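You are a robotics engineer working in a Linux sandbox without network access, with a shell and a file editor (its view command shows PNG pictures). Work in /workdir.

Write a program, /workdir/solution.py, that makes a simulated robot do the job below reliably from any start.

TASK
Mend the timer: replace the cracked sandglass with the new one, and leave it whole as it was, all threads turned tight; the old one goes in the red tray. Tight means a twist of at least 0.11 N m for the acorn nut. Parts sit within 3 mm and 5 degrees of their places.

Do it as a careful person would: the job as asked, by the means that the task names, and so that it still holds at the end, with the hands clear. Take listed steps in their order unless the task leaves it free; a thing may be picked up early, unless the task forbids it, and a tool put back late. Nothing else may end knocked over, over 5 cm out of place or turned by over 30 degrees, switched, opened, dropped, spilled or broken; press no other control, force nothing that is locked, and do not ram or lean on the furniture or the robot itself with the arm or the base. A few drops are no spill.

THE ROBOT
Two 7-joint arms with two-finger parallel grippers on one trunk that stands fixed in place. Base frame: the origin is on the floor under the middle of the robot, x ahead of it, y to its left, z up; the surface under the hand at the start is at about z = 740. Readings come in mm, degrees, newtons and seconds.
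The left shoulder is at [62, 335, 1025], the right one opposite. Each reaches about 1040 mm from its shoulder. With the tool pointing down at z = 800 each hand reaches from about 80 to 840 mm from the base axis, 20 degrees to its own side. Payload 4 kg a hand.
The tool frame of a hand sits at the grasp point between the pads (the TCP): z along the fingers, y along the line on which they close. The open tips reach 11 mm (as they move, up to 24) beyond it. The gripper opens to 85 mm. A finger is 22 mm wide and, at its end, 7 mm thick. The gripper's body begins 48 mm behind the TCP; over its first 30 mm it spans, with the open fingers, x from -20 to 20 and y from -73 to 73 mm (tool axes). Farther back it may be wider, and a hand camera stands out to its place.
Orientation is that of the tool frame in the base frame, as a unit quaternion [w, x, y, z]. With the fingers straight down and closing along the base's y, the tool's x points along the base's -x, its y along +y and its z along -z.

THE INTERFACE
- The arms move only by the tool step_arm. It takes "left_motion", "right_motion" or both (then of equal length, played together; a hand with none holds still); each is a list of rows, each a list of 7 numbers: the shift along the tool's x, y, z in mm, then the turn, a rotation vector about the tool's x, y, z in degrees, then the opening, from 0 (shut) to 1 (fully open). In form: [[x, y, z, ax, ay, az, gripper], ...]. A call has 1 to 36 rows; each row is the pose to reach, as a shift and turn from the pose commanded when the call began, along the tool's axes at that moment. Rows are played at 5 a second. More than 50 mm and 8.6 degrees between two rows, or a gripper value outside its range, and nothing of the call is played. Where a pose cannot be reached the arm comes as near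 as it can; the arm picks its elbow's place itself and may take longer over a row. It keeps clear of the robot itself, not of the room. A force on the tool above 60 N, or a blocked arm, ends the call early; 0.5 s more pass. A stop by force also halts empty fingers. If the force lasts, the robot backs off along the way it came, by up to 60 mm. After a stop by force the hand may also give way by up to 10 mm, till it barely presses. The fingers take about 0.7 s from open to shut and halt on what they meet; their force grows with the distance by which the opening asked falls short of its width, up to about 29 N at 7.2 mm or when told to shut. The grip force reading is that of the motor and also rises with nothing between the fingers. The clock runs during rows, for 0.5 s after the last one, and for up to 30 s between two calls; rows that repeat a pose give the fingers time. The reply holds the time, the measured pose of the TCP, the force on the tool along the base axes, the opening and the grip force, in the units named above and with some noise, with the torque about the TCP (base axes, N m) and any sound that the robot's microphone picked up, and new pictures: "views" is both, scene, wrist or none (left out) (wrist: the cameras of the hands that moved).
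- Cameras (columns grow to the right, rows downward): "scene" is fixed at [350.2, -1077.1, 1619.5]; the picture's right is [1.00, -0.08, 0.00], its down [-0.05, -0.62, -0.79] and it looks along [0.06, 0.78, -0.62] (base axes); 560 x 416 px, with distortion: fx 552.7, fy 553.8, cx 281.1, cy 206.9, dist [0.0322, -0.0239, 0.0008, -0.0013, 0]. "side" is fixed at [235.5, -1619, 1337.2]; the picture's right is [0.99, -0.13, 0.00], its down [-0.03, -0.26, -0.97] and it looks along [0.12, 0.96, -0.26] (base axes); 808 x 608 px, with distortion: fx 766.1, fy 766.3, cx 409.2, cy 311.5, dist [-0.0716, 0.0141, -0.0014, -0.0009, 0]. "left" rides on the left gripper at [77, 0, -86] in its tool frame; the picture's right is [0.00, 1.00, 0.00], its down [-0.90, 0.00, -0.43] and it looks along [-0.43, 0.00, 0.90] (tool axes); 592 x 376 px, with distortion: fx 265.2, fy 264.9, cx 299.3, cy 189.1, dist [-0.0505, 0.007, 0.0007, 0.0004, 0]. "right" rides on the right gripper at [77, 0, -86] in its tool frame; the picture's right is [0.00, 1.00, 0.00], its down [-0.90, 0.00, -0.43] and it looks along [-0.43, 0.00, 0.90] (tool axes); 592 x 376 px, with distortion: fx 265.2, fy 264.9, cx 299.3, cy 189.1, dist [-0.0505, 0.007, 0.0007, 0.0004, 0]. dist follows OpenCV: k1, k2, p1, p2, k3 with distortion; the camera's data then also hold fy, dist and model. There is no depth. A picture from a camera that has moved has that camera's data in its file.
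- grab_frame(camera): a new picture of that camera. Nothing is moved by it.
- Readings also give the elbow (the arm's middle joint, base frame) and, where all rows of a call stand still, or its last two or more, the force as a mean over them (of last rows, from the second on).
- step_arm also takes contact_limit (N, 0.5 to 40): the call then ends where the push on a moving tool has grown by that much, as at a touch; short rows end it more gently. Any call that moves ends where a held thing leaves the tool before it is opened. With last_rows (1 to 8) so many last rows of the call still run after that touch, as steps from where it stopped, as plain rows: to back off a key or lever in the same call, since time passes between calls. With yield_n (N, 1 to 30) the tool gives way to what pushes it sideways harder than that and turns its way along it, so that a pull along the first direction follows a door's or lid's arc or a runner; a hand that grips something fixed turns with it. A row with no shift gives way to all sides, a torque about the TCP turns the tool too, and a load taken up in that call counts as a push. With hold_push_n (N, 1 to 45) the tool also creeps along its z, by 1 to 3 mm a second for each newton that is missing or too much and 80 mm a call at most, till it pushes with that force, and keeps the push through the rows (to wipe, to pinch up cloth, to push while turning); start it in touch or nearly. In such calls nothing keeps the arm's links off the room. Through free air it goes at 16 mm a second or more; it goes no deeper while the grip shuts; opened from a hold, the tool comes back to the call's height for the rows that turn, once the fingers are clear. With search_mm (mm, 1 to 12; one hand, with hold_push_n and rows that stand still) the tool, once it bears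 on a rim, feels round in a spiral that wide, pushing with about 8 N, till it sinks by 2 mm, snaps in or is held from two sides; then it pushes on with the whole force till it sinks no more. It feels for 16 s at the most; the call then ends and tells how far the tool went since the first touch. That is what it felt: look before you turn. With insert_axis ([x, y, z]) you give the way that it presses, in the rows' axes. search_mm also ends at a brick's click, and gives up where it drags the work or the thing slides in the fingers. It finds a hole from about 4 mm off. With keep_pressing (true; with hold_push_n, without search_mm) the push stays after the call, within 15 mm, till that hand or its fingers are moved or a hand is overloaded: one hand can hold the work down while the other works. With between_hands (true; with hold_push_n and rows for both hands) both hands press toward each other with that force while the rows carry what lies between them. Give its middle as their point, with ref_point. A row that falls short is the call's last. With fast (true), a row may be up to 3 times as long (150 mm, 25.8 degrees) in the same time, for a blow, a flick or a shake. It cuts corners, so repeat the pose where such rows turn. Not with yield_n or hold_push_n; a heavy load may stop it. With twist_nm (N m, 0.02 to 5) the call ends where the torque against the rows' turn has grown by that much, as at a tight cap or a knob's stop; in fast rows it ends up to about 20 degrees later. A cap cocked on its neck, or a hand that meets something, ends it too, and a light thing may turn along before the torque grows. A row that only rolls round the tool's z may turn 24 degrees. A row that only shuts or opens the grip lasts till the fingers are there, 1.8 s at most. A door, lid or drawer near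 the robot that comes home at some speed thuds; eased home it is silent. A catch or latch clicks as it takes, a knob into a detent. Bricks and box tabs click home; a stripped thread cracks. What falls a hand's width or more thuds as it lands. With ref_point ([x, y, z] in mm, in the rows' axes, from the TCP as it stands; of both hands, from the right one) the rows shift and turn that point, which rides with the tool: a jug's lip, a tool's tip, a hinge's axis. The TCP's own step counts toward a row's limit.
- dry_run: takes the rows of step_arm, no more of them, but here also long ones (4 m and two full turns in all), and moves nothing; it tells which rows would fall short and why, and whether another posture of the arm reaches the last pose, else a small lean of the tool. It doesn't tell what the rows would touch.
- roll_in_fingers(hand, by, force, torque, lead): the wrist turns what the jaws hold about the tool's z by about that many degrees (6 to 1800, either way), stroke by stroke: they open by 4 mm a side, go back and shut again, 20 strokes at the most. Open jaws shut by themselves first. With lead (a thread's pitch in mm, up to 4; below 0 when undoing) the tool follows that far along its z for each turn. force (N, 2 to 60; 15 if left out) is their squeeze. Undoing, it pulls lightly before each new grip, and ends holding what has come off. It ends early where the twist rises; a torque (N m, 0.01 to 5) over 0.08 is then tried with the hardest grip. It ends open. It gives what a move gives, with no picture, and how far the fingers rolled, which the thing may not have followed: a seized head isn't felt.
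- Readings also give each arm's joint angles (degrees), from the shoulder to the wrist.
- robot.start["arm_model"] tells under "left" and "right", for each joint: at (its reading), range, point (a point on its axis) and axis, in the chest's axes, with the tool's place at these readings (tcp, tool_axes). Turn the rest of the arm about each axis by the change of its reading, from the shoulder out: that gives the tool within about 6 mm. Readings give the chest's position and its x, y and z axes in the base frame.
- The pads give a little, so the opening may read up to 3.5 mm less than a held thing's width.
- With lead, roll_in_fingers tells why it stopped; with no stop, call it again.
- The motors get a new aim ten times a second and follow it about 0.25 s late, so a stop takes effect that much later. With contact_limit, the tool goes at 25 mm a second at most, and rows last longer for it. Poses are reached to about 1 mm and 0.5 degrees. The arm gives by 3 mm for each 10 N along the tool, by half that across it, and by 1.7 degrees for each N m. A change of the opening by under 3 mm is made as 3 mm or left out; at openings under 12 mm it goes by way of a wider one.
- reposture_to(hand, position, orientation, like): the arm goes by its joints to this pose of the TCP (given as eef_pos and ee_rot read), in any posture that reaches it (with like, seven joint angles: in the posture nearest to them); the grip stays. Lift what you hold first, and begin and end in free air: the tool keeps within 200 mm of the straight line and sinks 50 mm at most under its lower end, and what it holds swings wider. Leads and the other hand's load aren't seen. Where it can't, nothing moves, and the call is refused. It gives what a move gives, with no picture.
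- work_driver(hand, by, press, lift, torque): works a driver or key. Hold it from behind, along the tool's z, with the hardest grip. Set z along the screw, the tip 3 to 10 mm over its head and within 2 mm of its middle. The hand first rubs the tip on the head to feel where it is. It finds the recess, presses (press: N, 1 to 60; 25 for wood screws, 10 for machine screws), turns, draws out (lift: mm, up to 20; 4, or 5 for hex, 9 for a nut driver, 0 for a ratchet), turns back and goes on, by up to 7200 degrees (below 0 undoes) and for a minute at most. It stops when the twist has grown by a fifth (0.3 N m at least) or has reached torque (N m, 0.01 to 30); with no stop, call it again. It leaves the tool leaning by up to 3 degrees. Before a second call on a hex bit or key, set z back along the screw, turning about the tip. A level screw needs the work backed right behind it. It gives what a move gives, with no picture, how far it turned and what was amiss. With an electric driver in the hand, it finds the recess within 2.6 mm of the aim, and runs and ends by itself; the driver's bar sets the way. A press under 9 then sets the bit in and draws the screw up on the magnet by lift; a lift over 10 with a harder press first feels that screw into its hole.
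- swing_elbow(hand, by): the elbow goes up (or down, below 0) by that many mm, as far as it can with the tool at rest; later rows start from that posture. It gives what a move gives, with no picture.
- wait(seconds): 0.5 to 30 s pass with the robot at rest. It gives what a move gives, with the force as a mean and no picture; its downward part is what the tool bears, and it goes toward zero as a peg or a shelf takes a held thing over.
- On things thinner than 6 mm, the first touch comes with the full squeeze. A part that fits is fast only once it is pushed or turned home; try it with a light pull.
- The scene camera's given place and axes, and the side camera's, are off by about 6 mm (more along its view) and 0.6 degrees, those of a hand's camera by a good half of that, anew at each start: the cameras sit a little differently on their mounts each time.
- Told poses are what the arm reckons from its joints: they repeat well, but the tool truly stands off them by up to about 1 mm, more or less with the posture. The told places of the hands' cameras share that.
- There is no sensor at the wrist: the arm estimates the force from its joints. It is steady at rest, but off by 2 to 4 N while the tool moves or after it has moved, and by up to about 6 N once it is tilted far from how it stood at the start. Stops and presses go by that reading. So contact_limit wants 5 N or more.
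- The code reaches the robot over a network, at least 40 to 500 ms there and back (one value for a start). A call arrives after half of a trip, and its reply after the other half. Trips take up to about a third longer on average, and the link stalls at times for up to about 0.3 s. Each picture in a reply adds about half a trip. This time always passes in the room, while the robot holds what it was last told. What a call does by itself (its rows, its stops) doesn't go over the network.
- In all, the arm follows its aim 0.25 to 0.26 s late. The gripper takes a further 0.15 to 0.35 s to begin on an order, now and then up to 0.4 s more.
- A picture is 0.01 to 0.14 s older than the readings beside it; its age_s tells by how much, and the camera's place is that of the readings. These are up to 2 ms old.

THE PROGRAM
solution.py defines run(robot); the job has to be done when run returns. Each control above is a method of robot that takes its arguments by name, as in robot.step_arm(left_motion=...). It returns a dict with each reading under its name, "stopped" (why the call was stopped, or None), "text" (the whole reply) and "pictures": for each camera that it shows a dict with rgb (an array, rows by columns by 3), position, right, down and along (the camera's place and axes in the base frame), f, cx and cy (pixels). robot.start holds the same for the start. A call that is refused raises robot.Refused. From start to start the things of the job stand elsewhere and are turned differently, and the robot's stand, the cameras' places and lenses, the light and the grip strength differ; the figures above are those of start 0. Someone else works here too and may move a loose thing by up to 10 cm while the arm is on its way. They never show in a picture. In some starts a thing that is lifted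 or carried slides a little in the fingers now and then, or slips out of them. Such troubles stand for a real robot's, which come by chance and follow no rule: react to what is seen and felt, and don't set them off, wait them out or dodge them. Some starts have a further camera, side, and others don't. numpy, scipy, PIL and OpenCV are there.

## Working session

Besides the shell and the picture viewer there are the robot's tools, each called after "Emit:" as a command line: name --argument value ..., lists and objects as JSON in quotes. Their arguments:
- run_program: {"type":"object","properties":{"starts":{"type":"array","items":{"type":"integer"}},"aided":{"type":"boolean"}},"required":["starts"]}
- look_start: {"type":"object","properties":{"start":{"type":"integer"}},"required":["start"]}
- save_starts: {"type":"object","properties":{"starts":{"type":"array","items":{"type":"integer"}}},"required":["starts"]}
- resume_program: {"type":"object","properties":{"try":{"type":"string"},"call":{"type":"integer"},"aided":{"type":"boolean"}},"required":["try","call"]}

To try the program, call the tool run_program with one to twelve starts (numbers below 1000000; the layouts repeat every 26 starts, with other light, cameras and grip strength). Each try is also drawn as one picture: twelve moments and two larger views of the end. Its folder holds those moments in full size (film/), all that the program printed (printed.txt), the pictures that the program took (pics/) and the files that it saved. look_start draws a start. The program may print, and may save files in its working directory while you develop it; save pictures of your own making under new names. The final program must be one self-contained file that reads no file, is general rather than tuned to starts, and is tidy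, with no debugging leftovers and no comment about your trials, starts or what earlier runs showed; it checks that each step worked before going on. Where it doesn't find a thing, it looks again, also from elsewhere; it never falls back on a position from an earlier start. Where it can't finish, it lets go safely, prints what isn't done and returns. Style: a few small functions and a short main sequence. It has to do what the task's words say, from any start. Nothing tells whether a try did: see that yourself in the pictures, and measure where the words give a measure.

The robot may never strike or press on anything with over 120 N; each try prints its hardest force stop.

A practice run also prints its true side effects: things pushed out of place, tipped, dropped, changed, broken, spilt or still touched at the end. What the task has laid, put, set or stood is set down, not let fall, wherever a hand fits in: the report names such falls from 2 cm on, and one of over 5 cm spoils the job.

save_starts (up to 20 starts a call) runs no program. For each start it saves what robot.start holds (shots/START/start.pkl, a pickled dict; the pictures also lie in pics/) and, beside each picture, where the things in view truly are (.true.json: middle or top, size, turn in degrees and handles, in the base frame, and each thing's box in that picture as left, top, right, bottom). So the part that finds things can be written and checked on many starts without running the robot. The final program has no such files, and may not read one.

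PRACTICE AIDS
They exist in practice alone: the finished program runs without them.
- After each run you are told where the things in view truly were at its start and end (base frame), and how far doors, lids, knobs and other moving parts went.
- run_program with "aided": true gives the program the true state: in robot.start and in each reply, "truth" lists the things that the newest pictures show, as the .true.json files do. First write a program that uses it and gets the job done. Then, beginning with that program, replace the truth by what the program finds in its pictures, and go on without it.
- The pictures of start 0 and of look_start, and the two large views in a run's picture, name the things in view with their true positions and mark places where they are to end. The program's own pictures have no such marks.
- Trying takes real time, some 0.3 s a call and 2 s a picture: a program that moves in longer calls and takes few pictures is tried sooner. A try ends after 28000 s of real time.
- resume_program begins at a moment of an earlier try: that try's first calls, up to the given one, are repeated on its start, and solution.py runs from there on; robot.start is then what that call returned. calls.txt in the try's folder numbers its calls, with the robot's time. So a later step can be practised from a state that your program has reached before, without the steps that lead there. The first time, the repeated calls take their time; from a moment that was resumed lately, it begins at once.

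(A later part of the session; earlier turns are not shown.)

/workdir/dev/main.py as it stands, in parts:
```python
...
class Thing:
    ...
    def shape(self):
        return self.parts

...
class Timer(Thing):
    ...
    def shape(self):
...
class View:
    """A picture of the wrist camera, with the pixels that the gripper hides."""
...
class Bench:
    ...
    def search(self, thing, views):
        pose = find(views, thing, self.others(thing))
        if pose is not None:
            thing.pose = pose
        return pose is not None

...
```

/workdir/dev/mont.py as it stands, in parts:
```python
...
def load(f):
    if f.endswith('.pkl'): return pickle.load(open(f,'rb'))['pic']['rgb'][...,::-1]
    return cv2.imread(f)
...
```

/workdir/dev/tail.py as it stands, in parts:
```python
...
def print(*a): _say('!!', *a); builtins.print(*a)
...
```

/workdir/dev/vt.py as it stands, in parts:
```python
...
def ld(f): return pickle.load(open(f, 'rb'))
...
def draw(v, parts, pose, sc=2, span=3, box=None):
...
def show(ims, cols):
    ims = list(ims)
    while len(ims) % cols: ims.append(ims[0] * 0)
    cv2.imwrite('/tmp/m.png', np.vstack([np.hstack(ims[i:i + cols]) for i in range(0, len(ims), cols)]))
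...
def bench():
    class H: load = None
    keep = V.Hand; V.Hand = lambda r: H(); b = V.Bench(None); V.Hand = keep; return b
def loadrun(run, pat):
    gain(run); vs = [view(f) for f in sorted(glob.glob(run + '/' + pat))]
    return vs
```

```bash
cd /workdir; grep -n "left the tool\|SOUND" runs/012_*/log.txt | cut -c1-170; grep -n -B12 -A25 "slipped" runs/012_start24/log.txt | cut -c1-190; tail -42 runs/012_start73/calls.txt | cut -c1-220
```

```text
runs/012_start24/log.txt:61:515    stop [432.3, 82.9, 786.0] [0.8, 0.8, 0.1] stopped in row 4 (left hand): the held thing left the tool; the commanded pose is now the mea
runs/012_start57/log.txt:23:72    SOUND ['heard: thud']
runs/012_start73/log.txt:167:797    stop [467.5, -92.7, 847.3] [1.4, 0.7, -1.6] stopped in row 5 (left hand): the held thing left the tool; the commanded pose is now the 
runs/012_start73/log.txt:174:819    SOUND ['heard: thud']
runs/012_start73/log.txt:175:819    stop [477.4, -78.1, 912.5] [0.9, 0.9, -1.1] stopped in row 8 (left hand): the held thing left the tool; the commanded pose is now the 
runs/012_start73/log.txt:182:839    stop [421.9, -110.5, 841.3] [0.2, 1.3, -1.0] stopped in row 4 (left hand): the held thing left the tool; the commanded pose is now the
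50-368    zfit 0.14 m 0.81
51-370  #36 spot timer [657.7 120.7 740.1   3.4] m 0.79 err [-0.3 -0.7  0.1] tilt 0 dyaw -0.6 hand [702.2  99.7 922.8] 36 0 j3 -0.4
52-388  #37 spot timer [658.  121.1 740.    3.4] m 0.81 err [-0.  -0.3 -0. ] tilt 0 dyaw -0.6 hand [702.4  99.9 925.4] 36 -0 j3 -35.5
53-406  #38 spot timer [658.9 120.1 739.7   5.1] m 0.85 err [-0.1 -0.3 -0.3] tilt 0 dyaw 0.1 hand [703.2 100.3 925.1] 36 0 j3 -34.2
54-422  #39 spot timer [658.9 120.  739.8   5.1] m 0.83 err [-0.2 -0.4 -0.2] tilt 0 dyaw 0.1 hand [704.6 100.6 926.8] 36 -0 j3 -31.1
55-440  #40 spot timer [659.1 120.1 739.8   5.1] m 0.85 err [ 0.  -0.4 -0.2] tilt 0 dyaw 0.1 hand [704.1 100.3 926.7] 36 0 j3 -39.2
56-456  #41 spot timer [658.7 119.8 740.    5.2] m 0.85 err [-0.4 -0.6 -0. ] tilt 0 dyaw 0.2 hand [704.6 100.4 927.6] 36 0 j3 -38.7
57-474  #42 spot timer [658.7 119.2 739.7   4.7] m 0.83 err [-0.4 -0.3 -0.3] tilt 0 dyaw -0.3 hand [704.   99.6 928.5] 36 0 j3 -29.6
58-492  #43 spot timer [658.8 118.6 740.    4. ] m 0.82 err [-0.2 -0.8  0. ] tilt 0 dyaw -0.0 hand [703.7  99.3 928.5] 36 -0 j3 -38.6
59-513    zfit -3.16 m 0.95
60-513  #44 held acorn nut [-0.   0.1 18.2] [787.1   0.3  -0.4] m 0.95 err [0.1 0.6 0.6] tilt 0
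61-515    stop [432.3, 82.9, 786.0] [0.8, 0.8, 0.1] stopped in row 4 (left hand): the held thing left the tool; the commanded pose is now the measured one 
62:515 !! unscrew: the acorn nut slipped out of the fingers
63-522 == remove_plate 1465
64-525  #45 spot timer [658.6 118.7 739.8   4. ] m 0.76 err [-0.4 -0.8 -0.2] tilt 0 dyaw 0.0 hand [658.4 120.8 964.7] 173 0 j3 -1.1
65-531  #46 held top plate [ 0.5 -0.  38.4] [887.9  -0.3   0.1] m 0.97 err [-0.2 -0.1  0.4] tilt 0 dyaw -0.6
66-542  #47 held top plate [ 0.9 -0.5 38. ] [783.8  -0.3   0.1] m 0.98 err [-0.7  0.7  0.3] tilt 0 dyaw -0.5
67-547    stop [612.1, 559.3, 782.7] [0.3, -0.6, -1.0] stopped in row 14 (left hand): the force on the tool changed by as much as was asked; the commanded pose now l 
68-552 == discard_old_glass 1529
69-556  #48 spot timer [658.  119.6 739.8   4.2] m 0.76 err [-1.   0.2 -0.2] tilt 0 dyaw 0.2 hand [658.5 119.7 963.7] 233 -25 j3 21.2
70-558  #49 spot timer [658.4 119.3 739.8   4.1] m 0.82 err [-0.6 -0.1 -0.2] tilt 0 dyaw 0.1 hand [658.9 120.8 926. ] 234 -25 j3 21.4
71-564  #50 held old sandglass [-39.8   0.3  83.6] [783.8  -0.4   0.2] m 0.97 err [-0.9 -0.3 -0.2] tilt 0
72-572  #51 held old sandglass [-41.    0.4  87.7] [938.9   0.7  -1.4] m 0.80 err [-0.7  0.9 -4.1] tilt 0
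73-572  #51 spot tray [ 574.2 -107.9  740.9   59.5] m 0.94 err [0.2 1.1 0.9] tilt 0 hand [ 574.8 -108.6 1035.7] 180 -25 j3 -7.1
74-574  #52 held old sandglass [-40.4   0.5  87.9] [809.3  -0.3  -0.2] m 0.81 err [-0.4  0.4 -4.7] tilt 2
75-584 == insert_new_glass 1596
76-588  #53 spot new sandglass [618.3 334.9 772.8   0. ] m 0.94 err [-0.7  0.9 -1.2] tilt 0 hand [621.6 333.5 966.5] 180 -0 j3 3.8
77-591  #54 spot new sandglass [618.2 334.7 772.4   0. ] m 0.94 err [-0.8  0.7 -1.6] tilt 0 hand [618.4 335.6 964.4] 180 -0 j3 3.8
78-593  #55 spot new sandglass [618.4 334.6 773.1   0. ] m 0.89 err [-0.6  0.6 -0.9] tilt 0 hand [617.9 334.6 914.5] 180 -0 j3 3.7
79-599  #56 held new sandglass [ 0.  -0.7 92.4] [773.3   0.   -0.3] m 0.94 err [-0.3  0.6 -0.7] tilt 0
80-605  #57 held new sandglass [-0.1 -0.4 91.8] [943.7   0.2  -0.3] m 0.91 err [ 0.  -0.3 -0.3] tilt 0
81-605  #57 spot timer [657.8 119.5 739.7   4.1] m 0.86 err [-1.2  0.  -0.3] tilt 0 dyaw 0.1 hand [ 591.1  220.6 1035.5] 226 -0 j3 10.1
82-610  #58 held new sandglass [ 0.7 -1.  92.3] [804.1   0.2  -0.2] m 0.94 err [ 0.4  0.6 -0.9] tilt 0
83-610  #58 spot timer [658.2 119.4 739.7   4.1] m 0.70 err [-0.8 -0.  -0.3] tilt 0 dyaw 0.1 hand [658.3 119.9 896.4] 234 0 j3 10.8
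84-612  #59 held new sandglass [ 0.6 -0.6 92.3] [793.    0.4  -0.1] m 0.95 err [-0.4  0.4 -1. ] tilt 1
85-612  #59 spot timer [658.5 119.1 739.7   4.3] m 0.75 err [-0.5 -0.3 -0.3] tilt 0 dyaw 0.3 hand [658.7 119.1 885.3] 234 0 j3 10.8
86-617  #60 held new sandglass [ 1.  -1.  91.8] [783.9   0.5   0. ] m 0.94 err [-0.1  0.6 -0.1] tilt 1
87-617  #60 spot timer [658.8 119.1 739.7   4.3] m 0.73 err [-0.3 -0.3 -0.3] tilt 0 dyaw 0.3 hand [659.3 119.  875.7] 234 1 j3 10.6
407 788.1 s grab_frame
408 790.1 s step_arm
409 790.3 s grab_frame
410 791.6 s step_arm
411 794.1 s step_arm
412 795.4 s step_arm
413 795.7 s grab_frame
414 797.2 s step_arm
415 798.5 s step_arm
416 800.6 s step_arm
417 802.1 s step_arm
418 804.3 s reposture_to
419 806.8 s step_arm
420 807.0 s grab_frame
421 808.2 s step_arm
422 808.5 s grab_frame
423 810.5 s step_arm
424 810.7 s grab_frame
425 812.0 s step_arm
426 814.5 s step_arm
427 816.2 s step_arm
428 816.4 s grab_frame
429 818.6 s step_arm
430 820.1 s step_arm
431 821.6 s step_arm
432 823.2 s step_arm
433 825.3 s reposture_to
434 827.7 s step_arm
435 827.9 s grab_frame
436 829.4 s step_arm
437 829.6 s grab_frame
438 831.6 s step_arm
439 831.9 s grab_frame
440 833.1 s step_arm
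441 835.7 s step_arm
442 837.0 s step_arm
443 837.2 s grab_frame
444 838.7 s step_arm
445 840.0 s step_arm
446 842.3 s step_arm
447 843.8 s step_arm
448 845.8 s reposture_to
```

```bash
cd /workdir; for f in runs/012_*/log.txt; do echo "--- $f"; grep "held" $f | grep -v "left the tool" | awk '{printf "%s %s %s|", $2, $5, $0 ~ /x/ ? "" : ""}' >/dev/null; python3 - "$f" <<'E'
import re,sys
out=[];last=None
for l in open(sys.argv[1]):
    m=re.search(r'#(\d+) held (.*?) \[(.*?)\] \[(.*?)\] m (\S+)(?: err \[(.*?)\] tilt (\d+))?',l)
    if m:
        o=[float(x) for x in m[3].split()]; e=[float(x) for x in m[6].split()] if m[6] else [9,9,9]
        if m[2]!=last: out.append('\n  '+m[2][:5]+':'); last=m[2]
        out.append(f'{o[2]:.0f}'+(f'({max(e,key=abs):.1f})' if max(map(abs,e))>1.6 else ''))
    elif '==' in l: last=None
print(' '.join(out).replace('\n  ',' | '))
E
done
```

```text
--- runs/012_start24/log.txt
 | timer: 186 186  | acorn: 15  | acorn: 14  | acorn: 18  | top p: 38 38  | old s: 84 88(-4.1) 88(-4.7)  | new s: 92 92 92 92 92  | top p: 38 38 37 37 37  | acorn: 14 15 15 14 16  | acorn: 15 15 15 16 15  | acorn: 15 16 16 16 15  | timer: 186 186
--- runs/012_start52/log.txt
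 | acorn: 13  | acorn: 15  | acorn: 14  | top p: 38 38  | old s: 84 88(-4.8) 89(-5.5)  | new s: 92 92 92 92 92  | top p: 38 37 38 38 38  | acorn: 15 15 15 16 15 16(1.7) 14(2.3) 14(2.0) 15 16(1.8) 15(1.8) 15(2.6) 15(2.4) 16(1.9) 16 16(1.9) 16(1.8) 18  | acorn: 15 15 16 15 15  | acorn: 15 16 15 15 15
--- runs/012_start55/log.txt
 | acorn: 15  | acorn: 15  | acorn: 14(1.7)  | top p: 38 38  | old s: 84 84 84  | new s: 91 91 90 91 91  | top p: 38 38 38 38 38  | acorn: 15 15 15 15 15  | acorn: 16 14 16 15 14 16 15 15 15  | acorn: 15 16(1.7) 16(1.7) 15 16
--- runs/012_start56/log.txt
 | new s: 10 12  | acorn: 16  | acorn: 14  | acorn: 15  | top p: 38 38  | old s: 84 88(-5.2) 88(-4.8)  | new s: 92 92 92 92 92  | top p: 38 38 38 38 38  | acorn: 15 16 16 16 16  | acorn: 15 16 15 16 15  | acorn: 15 14 14 14 14 14 15 14 14 14 14 14 14
--- runs/012_start57/log.txt
 | new s: 2 4 4(219.5) 4(397.8) 4(45.6) 4(-451.2) 4(360.2) 4(361.4) 4(-271.0)  | acorn: 15  | acorn: 15  | acorn: 15  | top p: 38 38  | old s: 84 88(-5.0) 88(-4.7)  | new s: 2 3 92 92 92 92 92  | top p: 38 38 38 38 38  | acorn: 15(1.7) 15 15 15 15 15 15 15 15  | acorn: 16 16 16 16 16  | acorn: 16 16 16 15 16
--- runs/012_start58/log.txt
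 | new s: 1 2  | acorn: 16  | acorn: 15  | acorn: 15  | top p: 38 38  | old s: 84 84 84 84  | new s: 92 91 91 91 92  | top p: 38 37 38 38 38  | acorn: 15 14 14 14 14  | acorn: 15 14 16 15 15  | acorn: 15 15 15 14 16
--- runs/012_start61/log.txt
 | acorn: 16  | acorn: 17(-1.7)  | acorn: 16  | top p: 38 38  | old s: 84 88(-4.9) 88(-5.2)  | new s: 91 91 91 91 91  | top p: 37 37 37 37 37  | acorn: 15 16 17 16 15 16 18 18 18  | acorn: 15(-1.8) 14 14 14 14  | acorn: 15 15 16 15 15
--- runs/012_start63/log.txt
 | acorn: 15  | acorn: 15  | acorn: 14  | top p: 38 38  | old s: 84 84 84  | new s: 92 93 92 93 93  | top p: 39 38 39 38 38  | acorn: 15 15 15 16 16  | acorn: 15 15 15 15 15  | acorn: 15 16 15 15 16
--- runs/012_start65/log.txt
 | acorn: 16  | acorn: 15  | acorn: 14  | top p: 39 39  | old s: 83 83 86(-4.0)  | new s: 92 93 93 93 93  | top p: 38 39 38 38 38  | acorn: 15 15 15(1.7) 15 15  | acorn: 15 14 14 14 14  | acorn: 15 15 15 15 15
--- runs/012_start68/log.txt
 | new s: 5(-1.9) 2  | timer: 186 186  | acorn: 14  | acorn: 16  | acorn: 16  | top p: 38 38  | old s: 88(-4.9) 88(-5.2) 88(-3.9) 85 85 85 85 89(-4.8) 85 83 87(-4.2) 87(-4.8)  | new s: 92 92 91 92 92  | top p: 38 38 37 37 37  | acorn: 16 16 15 15 17  | acorn: 15 15 15 15 14  | acorn: 15 16 15 16 16  | timer: 187 186
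--- runs/012_start73/log.txt
 | new s: -0 1  | timer: 185 185  | acorn: 14  | acorn: 15  | acorn: 15  | top p: 35 37  | old s: 85 88(-5.3) 88(-4.6)  | new s: 91 91 91 92 91  | top p: 38 38 38 38 38 38 38 38 38 38 38 37 38 38 38 38 38 38 38 38 38 38 38 38 38 38 38  | acorn: 15 15 15(-2.9)
--- runs/012_start76/log.txt
 | timer: 185 186  | acorn: 17  | acorn: 16  | acorn: 17(-1.9)  | top p: 38 38  | old s: 84 88(-4.4) 88(-4.0)  | new s: 91 92 91 92 91  | top p: 38 38 37 37 38  | acorn: 15 15 15 15 14  | acorn: 15(-1.7) 15 16 15 14  | acorn: 15 14 15 15 15(-1.9)  | timer: 186 185
```

```bash
cd /workdir; for s in 63 61; do echo "--- $s"; awk '/== screw_on/{p=1} p' runs/012_start$s/log.txt | sed 's/stopped in row/row/; s/(left hand): the force on the tool changed.*//; s/ tilt 0//; s/acorn nut/nut/' | cut -c1-175 | grep -v "spot nut" | awk '/spot timer/{n++; if(0) next} {print}' | head -95 | tail -75; done
```

```text
--- 63
649  #75 spot timer [530.2 209.3 739.4 -16.5] m 0.75 err [ 0.2 -0.7 -0.6] dyaw -0.5 hand [544.7 257.1 926.1] 324 -0 j3 82.3
664  #76 spot timer [530.7 210.5 739.3 -16.8] m 0.83 err [-0.3 -0.5 -0.7] dyaw -0.8 hand [543.7 256.9 923.9] 324 0 j3 82.2
678  #77 spot timer [530.9 211.3 739.5 -17.2] m 0.80 err [-0.1 -0.7 -0.5] dyaw -0.2 hand [545.  257.9 924.3] 324 0 j3 85.3
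692  #78 spot timer [530.8 212.6 739.1 -18.1] m 0.81 err [-0.2 -0.4 -0.9] dyaw -0.1 hand [546.  259.6 923.5] 324 0 j3 84.7
712    stop [545.9, 260.3, 921.9] [0.4, -2.0, 0.4] the twist at the wrist rose to the torque asked for 173.0
715  search timer 1 True [523.7 212.  739.7   0.    0.  -29.5] m 0.76 err [-0.3  0.  -0.3] dyaw 0.5
715  #79 spot timer [523.7 212.  739.7 -29.5] m 0.76 err [-0.3  0.  -0.3] dyaw 0.5 hand [545.7 260.7 965. ] 187 -0 j3 45.4
715    zfit 0.06 m 0.68
715 == screw_on 1861
725  #82 held nut [-1.   0.1 14.8] [750.4  -0.1   0.2] m 0.93 err [ 0.2  0.1 -0.1]
734    zfit -0.30 m 0.96
734  #83 held nut [-1.   0.1 15.1] [950.7   0.2   0.6] m 0.96 err [ 0.  -0.1 -0.8] tilt 1
734  #83 spot timer [524.4 211.7 740.  -29.5] m 0.80 err [ 0.4 -0.3 -0. ] dyaw 0.5 hand [428.4 137.5 965.8] 336 -1 j3 82.9
737    zfit 0.37 m 0.90
737  #84 held nut [-1.   0.1 14.7] [931.    0.3   0. ] m 0.90 err [-0.1  0.1  0.5]
737  #84 spot timer [524.3 211.6 740.  -29.5] m 0.74 err [ 0.3 -0.4 -0. ] dyaw 0.5 hand [473.1 211.7 945.7] 324 -0 j3 78.7
738    zfit -0.59 m 0.85
738  #85 held nut [-1.   0.1 15.3] [919.6  -0.5   0.3] m 0.85 err [ 1.2 -0.1 -0.9] tilt 1
738  #85 spot timer [524.2 211.7 740.  -29.5] m 0.81 err [ 0.2 -0.3 -0. ] dyaw 0.5 hand [473.5 211.7 934.9] 324 0 j3 77.4
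742    stop [472.7, 213.0, 928.9] [0.6, 0.5, 0.8] row 10 
742    zfit 0.10 m 0.92
742  #86 held nut [-1.   0.1 15.2] [913.7   0.2   0.2] m 0.92 err [ 0.4 -0.6 -0.8]
742  #86 spot timer [524.1 211.9 740.  -29.3] m 0.59 err [ 1.1 -1.1 -0. ] dyaw 0.7 hand [472.7 213.  928.9] 324 -0 j3 77.3
754  #87 spot timer [522.2 213.3 739.9 -30.9] m 0.80 err [ 0.2 -0.7 -0.1] dyaw 0.1 hand [473.3 212.5 928.5] 324 -0 j3 93.1
768  #88 spot timer [521.9 213.7 739.7 -31.2] m 0.80 err [-0.1 -0.3 -0.3] dyaw -0.2 hand [472.5 213.2 928.5] 324 -0 j3 94.3
781  #89 spot timer [521.5 213.8 739.5 -31.2] m 0.82 err [ 0.5 -0.2 -0.5] dyaw -0.2 hand [472.  214.4 926.7] 324 0 j3 95.8
796  #90 spot timer [520.3 214.8 739.6 -32.8] m 0.83 err [ 0.3 -0.2 -0.4] dyaw 0.2 hand [471.  215.4 926.1] 324 -0 j3 92.7
810  #91 spot timer [519.1 215.3 739.8 -33.8] m 0.83 err [ 0.1 -0.7 -0.2] dyaw 0.2 hand [470.7 217.3 924.8] 324 -0 j3 93.9
825  #92 spot timer [518.4 215.9 739.8 -33.7] m 0.79 err [ 0.4 -0.1 -0.2] dyaw 0.3 hand [469.2 218.3 924.1] 323 -0 j3 95.4
838  #93 spot timer [517.5 216.2 739.7 -34.4] m 0.76 err [ 0.5  0.2 -0.3] dyaw -0.4 hand [468.  219.2 923.7] 323 -0 j3 92.4
909 !! screw_on: the nut has not come tight
920  #94 spot timer [517.3 216.  739.8 -34.2] m 0.85 err [ 0.3  0.  -0.2] dyaw -0.2 hand [466.8 220.2 965.8] 324 0 j3 28.1
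922  #95 spot timer [517.2 216.1 739.9 -34.2] m 0.83 err [ 0.2  0.1 -0.1] dyaw -0.2 hand [467.1 219.8 944.5] 324 0 j3 27.6
922    zfit -0.11 m 0.75
924  #96 spot timer [517.2 215.8 739.9 -34. ] m 0.74 err [ 0.2 -0.2 -0.1] dyaw -0.0 hand [467.8 219.8 923.5] 324 0 j3 27.1
996 !! screw_on: the nut has not come tight
1006  #97 spot timer [516.4 216.8 739.9 -35. ] m 0.80 err [ 0.4 -0.2 -0.1] dyaw 0.0 hand [466.5 219.6 965.2] 324 -0 j3 28.3
1008  #98 spot timer [516.2 216.7 739.9 -35. ] m 0.84 err [ 0.2 -0.3 -0.1] dyaw 0.0 hand [466.6 220.8 945.2] 324 -0 j3 27.8
1008    zfit -0.13 m 0.76
1009  #99 spot timer [516.4 216.5 739.9 -34.8] m 0.74 err [ 0.4 -0.5 -0.1] dyaw 0.2 hand [466.7 221.6 923.6] 324 -0 j3 27.3
1074    stop [466.4, 222.4, 923.8] [0.3, 0.0, -1.9] the twist at the wrist rose to the torque asked for 609.0
1077  #100 spot timer [516.7 217.9 739.8 -36.6] m 0.69 err [ 0.7 -0.1 -0.2] dyaw -0.6 hand [466.6 222.1 965.5] 101 0 j3 -26.5
1077    zfit 0.17 m 0.61
1077 == screw_on 2974
1088  #103 held nut [ 0.1 -0.2 15.2] [751.2   0.2  -0.1] m 0.95 err [-0.1 -0.5  0.7]
1096    zfit -0.53 m 0.96
1096  #104 held nut [ 0.1 -0.2 15.7] [949.5   0.7  -0.4] m 0.96 err [ 0.2  0.1 -0. ] tilt 1
1096  #104 spot timer [516.8 217.9 740.1 -36.6] m 0.75 err [ 0.8 -0.1  0.1] dyaw -0.6 hand [419.4 148.1 965.2] 332 -0 j3 7.3
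1099    zfit 0.60 m 0.96
1099  #105 held nut [ 0.1 -0.2 15.1] [930.8   0.4  -0.8] m 0.96 err [ 0.1 -0.2  0.3] tilt 1
1099  #105 spot timer [516.7 218.2 740.1 -36.5] m 0.53 err [0.7 0.2 0.1] dyaw -0.5 hand [536.2 172.9 945.9] 324 0 j3 7.4
1100    zfit 0.21 m 0.93
1100  #106 held nut [ 0.1 -0.2 14.9] [920.9   0.2  -0.4] m 0.93 err [-0.3  0.2  0.4]
1100  #106 spot timer [516.5 218.4 740.1 -36.5] m 0.63 err [0.5 0.4 0.1] dyaw -0.5 hand [536.9 172.3 935.8] 324 0 j3 7.3
1104    stop [536.6, 171.7, 929.8] [0.7, 0.4, 0.8] row 10 
1104    zfit -0.70 m 0.95
1104  #107 held nut [ 0.1 -0.2 15.6] [914.2   0.7  -0.7] m 0.95 err [ 0.5 -0.3 -0.3]
1104  #107 spot timer [516.7 218.3 740.1 -36.7] m 0.68 err [0.7 0.3 0.1] dyaw 0.3 hand [536.6 171.7 929.8] 324 -0 j3 7.6
1116  #108 spot timer [517.1 218.2 740.2 -36.7] m 0.59 err [0.1 0.2 0.2] dyaw -0.7 hand [536.9 171.5 929.2] 324 0 j3 79.6
1131  #109 spot timer [516.8 218.1 740.2 -36.7] m 0.59 err [-0.2  0.1  0.2] dyaw -0.7 hand [536.5 171.8 928.4] 324 -0 j3 81.2
1144  #110 spot timer [516.8 217.8 740.1 -36.7] m 0.60 err [-0.2 -0.2  0.1] dyaw -0.7 hand [536.5 171.9 927.2] 324 -0 j3 82.7
1156  #111 spot timer [517.1 218.3 740.1 -36.5] m 0.61 err [0.1 0.3 0.1] dyaw -0.5 hand [536.2 171.6 926.5] 324 -0 j3 80.8
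1170  #112 spot timer [518.  218.3 740.1 -35.9] m 0.62 err [-0.   0.3  0.1] dyaw 0.1 hand [537.4 171.9 926.1] 324 -0 j3 85.1
1185  #113 spot timer [518.2 218.6 740.1 -35.7] m 0.63 err [0.2 0.6 0.1] dyaw -0.7 hand [538.7 172.2 924.6] 324 0 j3 81.6
1199  #114 spot timer [518.8 218.7 740.  -35.2] m 0.63 err [-0.2  0.7  0. ] dyaw -0.2 hand [538.8 173.7 924. ] 323 0 j3 78.5
1281 !! screw_on: the nut has not come tight
1293  #115 spot timer [519.3 218.5 739.4 -35.5] m 0.62 err [ 0.3  0.5 -0.6] dyaw -0.5 hand [540.1 172.6 965.2] 324 0 j3 28.9
1294  #116 spot timer [519.  218.3 740.  -35.5] m 0.73 err [-0.   0.3  0. ] dyaw -0.5 hand [539.7 173.  944.2] 324 0 j3 28.5
1294    zfit 0.29 m 0.79
1296  #117 spot timer [518.7 218.1 740.4 -35.6] m 0.62 err [-0.3  0.1  0.4] dyaw -0.6 hand [539.6 173.1 923.9] 324 -0 j3 28.1
1370    stop [539.3, 172.2, 924.3] [0.5, 0.8, -1.0] the twist at the wrist rose to the torque asked for 699.0
1373  #118 spot timer [519.3 218.3 740.  -35.8] m 0.72 err [ 0.3  0.3 -0. ] dyaw 0.2 hand [539.1 172.3 964.9] 159 0 j3 -11.4
1373    zfit -0.09 m 0.60
1373 == return_timer 4017
1373 !! The timer is mended.
--- 61
556  #73 spot timer [450.7 -35.7 740.5 -35.5] m 0.74 err [0.7 0.3 0.5] dyaw -0.5 hand [479.5   6.5 947. ] 324 -0 j3 61.3
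558    zfit 0.30 m 0.81
558  #74 held nut [-0.4 -0.5 17.9] [921.5   0.2  -0.2] m 0.81 err [-1.  -1.1  0. ] tilt 1
558  #74 spot timer [450.7 -35.7 740.5 -35.5] m 0.84 err [0.7 0.3 0.5] dyaw -0.5 hand [479.5   6.4 939.4] 324 -0 j3 60.7
561    stop [480.1, 6.6, 934.2] [0.6, -1.3, 1.5] row 8 
561    zfit -0.55 m 0.77
561  #75 held nut [-0.4 -0.5 18.4] [915.8   0.2  -0.2] m 0.77 err [-0.4 -0.9 -0.7] tilt 1
561  #75 spot timer [450.8 -35.8 740.5 -35.5] m 0.73 err [0.8 0.2 0.5] dyaw -0.5 hand [480.1   6.6 934.2] 324 -0 j3 60.4
572  #76 spot timer [451.2 -32.2 739.8 -36.2] m 0.68 err [ 0.2 -0.2 -0.2] dyaw -0.2 hand [479.6   6.1 933.6] 324 -0 j3 73.2
586  #77 spot timer [451.4 -32.4 740.  -36.1] m 0.74 err [ 0.4 -0.4  0. ] dyaw -0.1 hand [480.6   9.2 927.4] 324 0 j3 79.6
600  #78 spot timer [451.5 -31.9 740.2 -36.5] m 0.75 err [-0.5  0.1  0.2] dyaw -0.5 hand [480.4   7.9 927.7] 324 -0 j3 76.6
613  #79 spot timer [452.  -31.4 739.7 -37.2] m 0.74 err [ 0.  -0.4 -0.3] dyaw -0.2 hand [481.1   7.6 926.1] 324 0 j3 79.4
627  #80 spot timer [452.5 -31.1 739.5 -37.7] m 0.77 err [-0.5 -0.1 -0.5] dyaw -0.7 hand [482.7   9.1 925.8] 324 0 j3 75.8
641  #81 spot timer [453.  -30.4 739.7 -38. ] m 0.60 err [-0.  -0.4 -0.3] dyaw -1.0 hand [482.6   8.1 924.6] 324 -0 j3 74.2
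655  #82 spot timer [453.6 -29.6 739.6 -38.9] m 0.72 err [-0.4 -0.6 -0.4] dyaw -0.9 hand [483.9   9.2 923.9] 323 -0 j3 75.3
688    stop [484.1, 9.5, 921.7] [0.8, -1.2, 1.2] the twist at the wrist rose to the torque asked for 349.0
690  #83 spot timer [453.9 -29.3 739.8 -38. ] m 0.70 err [-0.1 -0.3 -0.2] dyaw 1.0 hand [484.    9.6 965.4] 210 -0 j3 30.8
690    zfit -0.15 m 0.77
690 == screw_on 1871
700  #86 held nut [ 0.1 -0.3 14.9] [749.2   0.3   0.1] m 0.93 err [-1.8  0.3 -1.3]
706    zfit 0.35 m 0.94
706  #87 held nut [ 0.1 -0.3 14.5] [951.6  -0.1   0.3] m 0.94 err [-0.6 -1.5 -0.9] tilt 1
706  #87 spot timer [454.3 -28.7 740.3 -38.6] m 0.73 err [0.3 0.3 0.3] dyaw 0.4 hand [335.8 -47.4 966.1] 332 0 j3 53.3
708    zfit 0.12 m 0.76
708  #88 held nut [ 0.1 -0.3 14.4] [931.5  -0.3   0.3] m 0.76 err [-0.4 -1.3 -1. ] tilt 1
708  #88 spot timer [454.2 -28.8 740.3 -38.6] m 0.62 err [0.2 0.2 0.3] dyaw 0.4 hand [405.  -21.2 945.9] 324 1 j3 50.7
710    zfit 0.23 m 0.81
710  #89 held nut [ 0.1 -0.3 14.2] [920.9  -0.3   0.3] m 0.81 err [-0.2 -0.4 -0.6] tilt 1
710  #89 spot timer [454.2 -28.8 740.3 -38.6] m 0.75 err [0.2 0.2 0.3] dyaw 0.4 hand [405.2 -21.3 935.1] 324 1 j3 50.3
713    stop [403.3, -20.4, 927.5] [-0.9, -0.3, 0.8] row 8 
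713    zfit 0.64 m 0.81
713  #90 held nut [ 0.1 -0.4 13.5] [914.   -0.1   0.4] m 0.81 err [-0.1 -0.5 -0.5]
713  #90 spot timer [454.2 -28.8 740.3 -38.6] m 0.18 err [ 1.2 -1.8  0.3] dyaw -0.6 hand [403.3 -20.4 927.5] 324 0 j3 50.0
724  #91 spot timer [453.6 -27.5 740.2 -36.4] m 0.65 err [0.6 0.5 0.2] dyaw 0.6 hand [405.2 -21.6 928.4] 324 1 j3 79.1
738  #92 spot timer [453.3 -27.3 740.2 -36.7] m 0.67 err [0.3 0.7 0.2] dyaw 0.3 hand [403.4 -22.9 928.6] 325 0 j3 82.3
752  #93 spot timer [453.4 -27.3 740.1 -36.9] m 0.57 err [0.4 0.7 0.1] dyaw 0.1 hand [402.3 -21.7 927.9] 325 -0 j3 82.5
766  #94 spot timer [453.2 -27.  740.  -36.8] m 0.58 err [ 0.2 -0.   0. ] dyaw 0.2 hand [403.3 -20.9 926.4] 324 0 j3 85.2
778  #95 spot timer [453.3 -26.6 740.2 -36.6] m 0.53 err [0.3 0.4 0.2] dyaw 0.4 hand [403.2 -21.2 925.2] 324 0 j3 81.7
791  #96 spot timer [453.4 -26.7 740.1 -37.1] m 0.54 err [0.4 0.3 0.1] dyaw 0.9 hand [403.2 -21.1 924.7] 324 -0 j3 84.9
804  #97 spot timer [453.9 -26.6 740.1 -36.9] m 0.52 err [0.9 0.4 0.1] dyaw 1.1 hand [403.7 -21.5 924.6] 324 -0 j3 84.3
823    stop [403.3, -19.6, 922.5] [2.2, -0.2, 0.5] the twist at the wrist rose to the torque asked for 147.0
826  #98 spot timer [453.9 -26.8 740.  -38.4] m 0.62 err [-0.1  0.2  0. ] dyaw 0.6 hand [403.6 -19.5 965.5] 217 0 j3 52.0
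826    zfit 1.66 m 0.75
826 !! screw_on: the nut is not down on the plate
836  #99 spot timer [454.  -26.9 740.2 -38.6] m 0.63 err [-0.   0.1  0.2] dyaw 0.4 hand [404.3 -20.7 963.9] 324 -0 j3 18.7
837  #100 spot timer [454.3 -27.1 740.2 -38.6] m 0.59 err [ 0.3 -0.1  0.2] dyaw 0.4 hand [405.1 -18.7 946.4] 324 -0 j3 18.4
837    zfit -0.28 m 0.43
839  #101 spot timer [453.8 -27.1 740.  -37.6] m 0.53 err [-0.2 -0.1 -0. ] dyaw 1.4 hand [404.7 -19.6 922.9] 324 -0 j3 18.1
853    stop [404.1, -19.9, 922.5] [1.9, -1.1, 0.9] the twist at the wrist rose to the torque asked for 2.0
855  #102 spot timer [454.1 -26.9 740.1 -38.6] m 0.65 err [0.1 0.1 0.1] dyaw 0.4 hand [404.5 -19.4 965.6] 320 0 j3 17.8
855    zfit -0.28 m 0.53
855 == screw_on 2335
866  #105 held nut [ 0.1 -0.6 15.2] [750.5  -0.   -0.3] m 0.93 err [ 0.   0.9 -0. ]
874    zfit 0.01 m 0.88
874  #106 held nut [ 0.1 -0.6 15.2] [950.3  -0.2  -0.4] m 0.88 err [-0.6  0.1 -0.2]
874  #106 spot timer [454.  -26.8 740.5 -38.5] m 0.70 err [-0.   0.2  0.5] dyaw 0.5 hand [336.  -46.9 965.5] 334 0 j3 14.4
876    zfit -0.25 m 0.87
876  #107 held nut [ 0.1 -0.6 15.5] [931.3   0.1  -0.3] m 0.87 err [-0.7 -0.6 -0.2]
876  #107 spot timer [453.9 -26.9 740.5 -38.5] m 0.64 err [-0.1  0.1  0.5] dyaw 0.5 hand [473.  -73.6 946.8] 324 -0 j3 14.7
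877    zfit 0.12 m 0.81
877  #108 held nut [ 0.1 -0.6 15.3] [919.8  -0.   -1. ] m 0.81 err [-0.9 -0.3 -0.7] tilt 1
877  #108 spot timer [453.7 -27.  740.5 -38.5] m 0.48 err [-0.3  0.   0.5] dyaw 0.5 hand [472.6 -73.3 935.1] 324 0 j3 14.8
881    stop [472.9, -73.5, 931.5] [-0.1, 0.1, 2.4] row 10 
881    zfit -0.09 m 0.87
881  #109 held nut [ 0.1 -0.6 15.4] [916.1   0.1  -0.1] m 0.87 err [-0.8 -0.5 -0.4]
881  #109 spot timer [453.7 -27.1 740.5 -38.5] m 0.56 err [-0.3 -0.1  0.5] dyaw 0.5 hand [472.9 -73.5 931.5] 324 -0 j3 14.7
893  #110 spot timer [456.4 -29.3 741.4 -38.6] m 0.44 err [-0.6  0.7  1.4] dyaw 1.4 hand [472.8 -73.8 930.5] 324 -0 j3 71.6
906  #111 spot timer [458.3 -29.7 740.6 -38.4] m 0.58 err [0.3 0.3 0.6] dyaw -0.4 hand [474.2 -75.8 929.2] 324 -0 j3 69.5
921  #112 spot timer [458.7 -29.7 740.4 -37.8] m 0.55 err [-0.3  0.3  0.4] dyaw 0.2 hand [477.1 -75.5 927.8] 324 0 j3 71.3
934  #113 spot timer [458.9 -30.  740.2 -38. ] m 0.57 err [-0.1 -0.   0.2] dyaw -0.0 hand [477.3 -76.  927. ] 324 0 j3 69.3
947  #114 spot timer [458.6 -30.9 740.4 -38.3] m 0.58 err [-0.4  0.1  0.4] dyaw -0.3 hand [477.6 -76.7 925.6] 324 0 j3 71.0
962  #115 spot timer [459.  -32.1 740.8 -38.1] m 0.55 err [ 0.  -1.1  0.8] dyaw -0.1 hand [477.8 -77.5 925.3] 324 0 j3 65.7
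976  #116 spot timer [458.1 -33.1 740.5 -38.3] m 0.55 err [ 0.1 -0.1  0.5] dyaw -0.3 hand [476.9 -78.9 924.8] 324 0 j3 67.3
995    stop [476.4, -80.0, 923.9] [2.1, -1.8, 1.9] the twist at the wrist rose to the torque asked for 147.0
998  #117 spot timer [458.1 -33.2 740.  -38.5] m 0.70 err [ 0.1 -0.2  0. ] dyaw -0.5 hand [476.6 -80.2 965.2] 212 0 j3 35.8
```

```bash
cd /workdir; cat > dev/nuts.py <<'E'
import sys; sys.path.insert(0,'/workdir/dev')
from vt import *
run=sys.argv[1]; a,b=int(sys.argv[2]),int(sys.argv[3])
for f in sorted(glob.glob(run+'/*.pkl'))[a-1:b]:
    d=ld(f); ns=[t for t in d['truth'] if t['name']=='acorn nut' and 'centre' in t]; F=[t for t in d['truth'] if t['name']=='sand timer frame']
    if not ns: continue
    n=min(ns,key=lambda t:np.linalg.norm(np.array(t['centre'])-d['p']))
    print(f[-16:],d['p'],n['centre'],'tilt',n['tilt'],'rel yaw',(n['yaw']-F[0]['yaw'])%360 if F else None, 'frame',F[0]['yaw'] if F else '', F[0]['tilt'] if F else '')
E
python3 dev/nuts.py runs/012_start63 86 118; grep -n "roll_in" runs/012_start63/calls.txt; grep -h "twist at" runs/012_*/log.txt | awk '{print $NF}' | tr '\n' ' '; python3 - <<'E'
import pickle,glob
d=pickle.load(open(sorted(glob.glob('/workdir/runs/012_start63/*.pkl'))[-1],'rb')); print(d['truth'])
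E
```

```text
086_screw_on.pkl [472.7 213.  928.9] [473.0, 213.0, 915.0] tilt 0 rel yaw 136.0 frame -150.0 0
087_screw_on.pkl [473.3 212.5 928.5] [472.0, 214.0, 914.0] tilt 0 rel yaw 214.0 frame -151.0 0
088_screw_on.pkl [472.5 213.2 928.5] [472.0, 215.0, 913.0] tilt 0 rel yaw 285.0 frame -151.0 0
089_screw_on.pkl [472.  214.4 926.7] [471.0, 215.0, 912.0] tilt 0 rel yaw 4.0 frame -151.0 0
090_screw_on.pkl [471.  215.4 926.1] [470.0, 217.0, 912.0] tilt 0 rel yaw 76.0 frame -153.0 0
091_screw_on.pkl [470.7 217.3 924.8] [469.0, 219.0, 911.0] tilt 0 rel yaw 163.0 frame -154.0 0
092_screw_on.pkl [469.2 218.3 924.1] [468.0, 219.0, 910.0] tilt 0 rel yaw 240.0 frame -154.0 0
093_screw_on.pkl [468.  219.2 923.7] [468.0, 220.0, 909.0] tilt 0 rel yaw 310.0 frame -154.0 0
094_screw_on.pkl [466.8 220.2 965.8] [467.0, 220.0, 909.0] tilt 0 rel yaw 113.0 frame -154.0 0
095_screw_on.pkl [467.1 219.8 944.5] [467.0, 220.0, 909.0] tilt 0 rel yaw 113.0 frame -154.0 0
096_screw_on.pkl [467.8 219.8 923.5] [467.0, 220.0, 909.0] tilt 0 rel yaw 113.0 frame -154.0 0
097_screw_on.pkl [466.5 219.6 965.2] [466.0, 221.0, 909.0] tilt 0 rel yaw 113.0 frame -155.0 0
098_screw_on.pkl [466.6 220.8 945.2] [466.0, 221.0, 909.0] tilt 0 rel yaw 113.0 frame -155.0 0
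099_screw_on.pkl [466.7 221.6 923.6] [466.0, 221.0, 909.0] tilt 0 rel yaw 113.0 frame -155.0 0
100_screw_on.pkl [466.6 222.1 965.5] [466.0, 224.0, 909.0] tilt 0 rel yaw 112.0 frame -156.0 0
101_screw_on.pkl [327.5 151.9 964.6] [466.0, 224.0, 909.0] tilt 0 rel yaw 112.0 frame -156.0 0
102_screw_on.pkl [327.8 151.6 816.1] [328.0, 152.0, 751.0] tilt 0 rel yaw 354.0 frame -156.0 0
103_screw_on.pkl [328.7 152.3 766.4] [329.0, 153.0, 751.0] tilt 0 rel yaw 354.0 frame -156.0 0
104_screw_on.pkl [419.4 148.1 965.2] [419.0, 148.0, 950.0] tilt 1 rel yaw 153.0 frame -156.0 0
105_screw_on.pkl [536.2 172.9 945.9] [536.0, 173.0, 931.0] tilt 1 rel yaw 153.0 frame -156.0 0
106_screw_on.pkl [536.9 172.3 935.8] [537.0, 172.0, 921.0] tilt 0 rel yaw 153.0 frame -156.0 0
107_screw_on.pkl [536.6 171.7 929.8] [536.0, 172.0, 915.0] tilt 0 rel yaw 149.0 frame -157.0 0
108_screw_on.pkl [536.9 171.5 929.2] [537.0, 172.0, 914.0] tilt 0 rel yaw 219.0 frame -156.0 0
109_screw_on.pkl [536.5 171.8 928.4] [537.0, 172.0, 913.0] tilt 0 rel yaw 291.0 frame -156.0 0
110_screw_on.pkl [536.5 171.9 927.2] [537.0, 172.0, 912.0] tilt 0 rel yaw 7.0 frame -156.0 0
111_screw_on.pkl [536.2 171.6 926.5] [537.0, 172.0, 912.0] tilt 0 rel yaw 78.0 frame -156.0 0
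112_screw_on.pkl [537.4 171.9 926.1] [538.0, 172.0, 911.0] tilt 0 rel yaw 157.0 frame -156.0 0
113_screw_on.pkl [538.7 172.2 924.6] [539.0, 172.0, 910.0] tilt 0 rel yaw 227.0 frame -155.0 0
114_screw_on.pkl [538.8 173.7 924. ] [540.0, 173.0, 909.0] tilt 0 rel yaw 306.0 frame -155.0 0
115_screw_on.pkl [540.1 172.6 965.2] [539.0, 173.0, 909.0] tilt 0 rel yaw 134.0 frame -155.0 0
116_screw_on.pkl [539.7 173.  944.2] [539.0, 173.0, 909.0] tilt 0 rel yaw 134.0 frame -155.0 0
117_screw_on.pkl [539.6 173.1 923.9] [539.0, 173.0, 909.0] tilt 0 rel yaw 134.0 frame -155.0 0
118_screw_on.pkl [539.1 172.3 964.9] [539.0, 172.0, 909.0] tilt 0 rel yaw 134.0 frame -156.0 0
361:361 712.4 s roll_in_fingers
431:431 906.2 s roll_in_fingers
445:445 992.9 s roll_in_fingers
458:458 1074.1 s roll_in_fingers
525:525 1278.2 s roll_in_fingers
539:539 1370.2 s roll_in_fingers
148.0 147.0 144.0 172.0 169.0 172.0 172.0 147.0 147.0 147.0 147.0 147.0 17.0 143.0 382.0 370.0 382.0 259.0 349.0 147.0 2.0 147.0 173.0 609.0 699.0 147.0 147.0 154.0 147.0 148.0 167.0 147.0 147.0 416.0 [{'name': 'sand timer frame', 'centre': [519.0, 218.0, 823.0], 'size': [132.0, 132.0, 166.0], 'yaw': -156.0, 'tilt': 0, 'foot_top_z': [740.0, 906.0]}, {'name': 'new sandglass', 'centre': [518.0, 218.0, 823.0], 'size': [52.0, 49.0, 130.0], 'yaw': 116.0, 'tilt': 0, 'foot_top_z': [758.0, 888.0]}, {'name': 'timer top plate', 'centre': [519.0, 218.0, 904.0], 'size': [128.0, 128.0, 41.0], 'yaw': -156.0, 'tilt': 0, 'foot_top_z': [884.0, 925.0]}, {'name': 'acorn nut', 'centre': [539.0, 172.0, 909.0], 'size': [21.0, 21.0, 22.0], 'yaw': -22.0, 'tilt': 0, 'foot_top_z': [898.0, 920.0]}, {'name': 'acorn nut', 'centre': [548.0, 258.0, 909.0], 'size': [21.0, 21.0, 22.0], 'yaw': -47.0, 'tilt': 0, 'foot_top_z': [898.0, 920.0]}, {'name': 'acorn nut',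 'centre': [469.0, 223.0, 909.0], 'size': [21.0, 21.0, 22.0], 'yaw': -44.0, 'tilt': 0, 'foot_top_z': [898.0, 920.0]}, {'name': 'cracked sandglass', 'centre': [464.0, -78.0, 809.0], 'size': [52.0, 49.0, 130.0], 'yaw': 166.0, 'tilt': 0, 'foot_top_z': [744.0, 874.0]}, {'name': 'red tray', 'top': [453.0, -61.0, 744.0], 'size': [170.0, 110.0], 'yaw': -59.0}, {'name': 'red tray', 'centre': [453.0, -61.0, 755.0], 'size': [180.0, 120.0, 30.0], 'yaw': -59.0, 'tilt': 0, 'foot_top_z': [740.0, 770.0]}, {'name': 'sand timer leaflet', 'centre': [848.0, 187.0, 873.0], 'size': [420.0, 193.0, 265.0], 'yaw': -70.0, 'tilt': 0, 'foot_top_z': [740.0, 1005.0]}, {'name': 'glass board', 'centre': [462.0, 413.0, 744.0], 'size': [130.0, 130.0, 8.0], 'yaw': -94.0, 'tilt': 0, 'foot_top_z': [740.0, 748.0]}]
```

```bash
cd /workdir; grep -l "fingers rolled\|roll_in" runs/*/log.txt runs/*/printed.txt 2>/dev/null | head
```

```text
runs/006_start1/log.txt
runs/006_start15/log.txt
runs/006_start2/log.txt
runs/006_start6/log.txt
runs/007_start0/log.txt
runs/007_start12/log.txt
runs/007_start14/log.txt
runs/007_start20/log.txt
runs/007_start3/log.txt
runs/007_start9/log.txt
```

```bash
cd /workdir; cat > /tmp/a.py <<'E'
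import sys; sys.path.insert(0,'/workdir/dev')
from vt import *
ims=[]; b=bench()
for s,n in ((73,101),(73,105),(73,108),(73,109),(24,44),(73,50),(73,55),(73,56),(73,54)):
    v=loadrun(f'runs/012_start{s}',f'{n:03d}_*.pkl')[0]; V.View.mount=v.d['mount']; L=v.d['load']
    th={t.name:t for t in (b.nuts[0],b.plate,b.old,b.new)}
    ims.append(draw(v,th[L[0]].shape() if L else None,L[1] if L else None,2,box=(150,110,300,266))); print(n,v.d['opening'],v.tcp)
show(ims,3)
E
python3 /tmp/a.py; for f in runs/012_*/log.txt; do echo $f $(grep -h "twist at" $f | awk '{print $NF}'); done
```

```text
101 20.7 [467.6 -92.2 765.8]
105 20.7 [477.2 -78.  765.1]
108 40.7 [ 422.8 -111.7  814.9]
109 22.1 [ 422.2 -110.5  765.3]
44 20.3 [432.2  84.7 805.3]
50 27.6 [617.1  33.2 924.8]
55 50.8 [ 497.5 -216.1 1038.7]
56 50.8 [ 493.6 -213.5  906.3]
54 50.8 [619.7  33.  876.3]
runs/012_start24/log.txt 148.0 147.0 144.0
runs/012_start52/log.txt 172.0 169.0 172.0
runs/012_start55/log.txt 172.0 147.0 147.0
runs/012_start56/log.txt 147.0 147.0 147.0
runs/012_start57/log.txt 17.0 143.0 382.0
runs/012_start58/log.txt 370.0 382.0 259.0
runs/012_start61/log.txt 349.0 147.0 2.0 147.0
runs/012_start63/log.txt 173.0 609.0 699.0
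runs/012_start65/log.txt 147.0 147.0 154.0
runs/012_start68/log.txt 147.0 148.0 167.0
runs/012_start73/log.txt
runs/012_start76/log.txt 147.0 147.0 416.0
```

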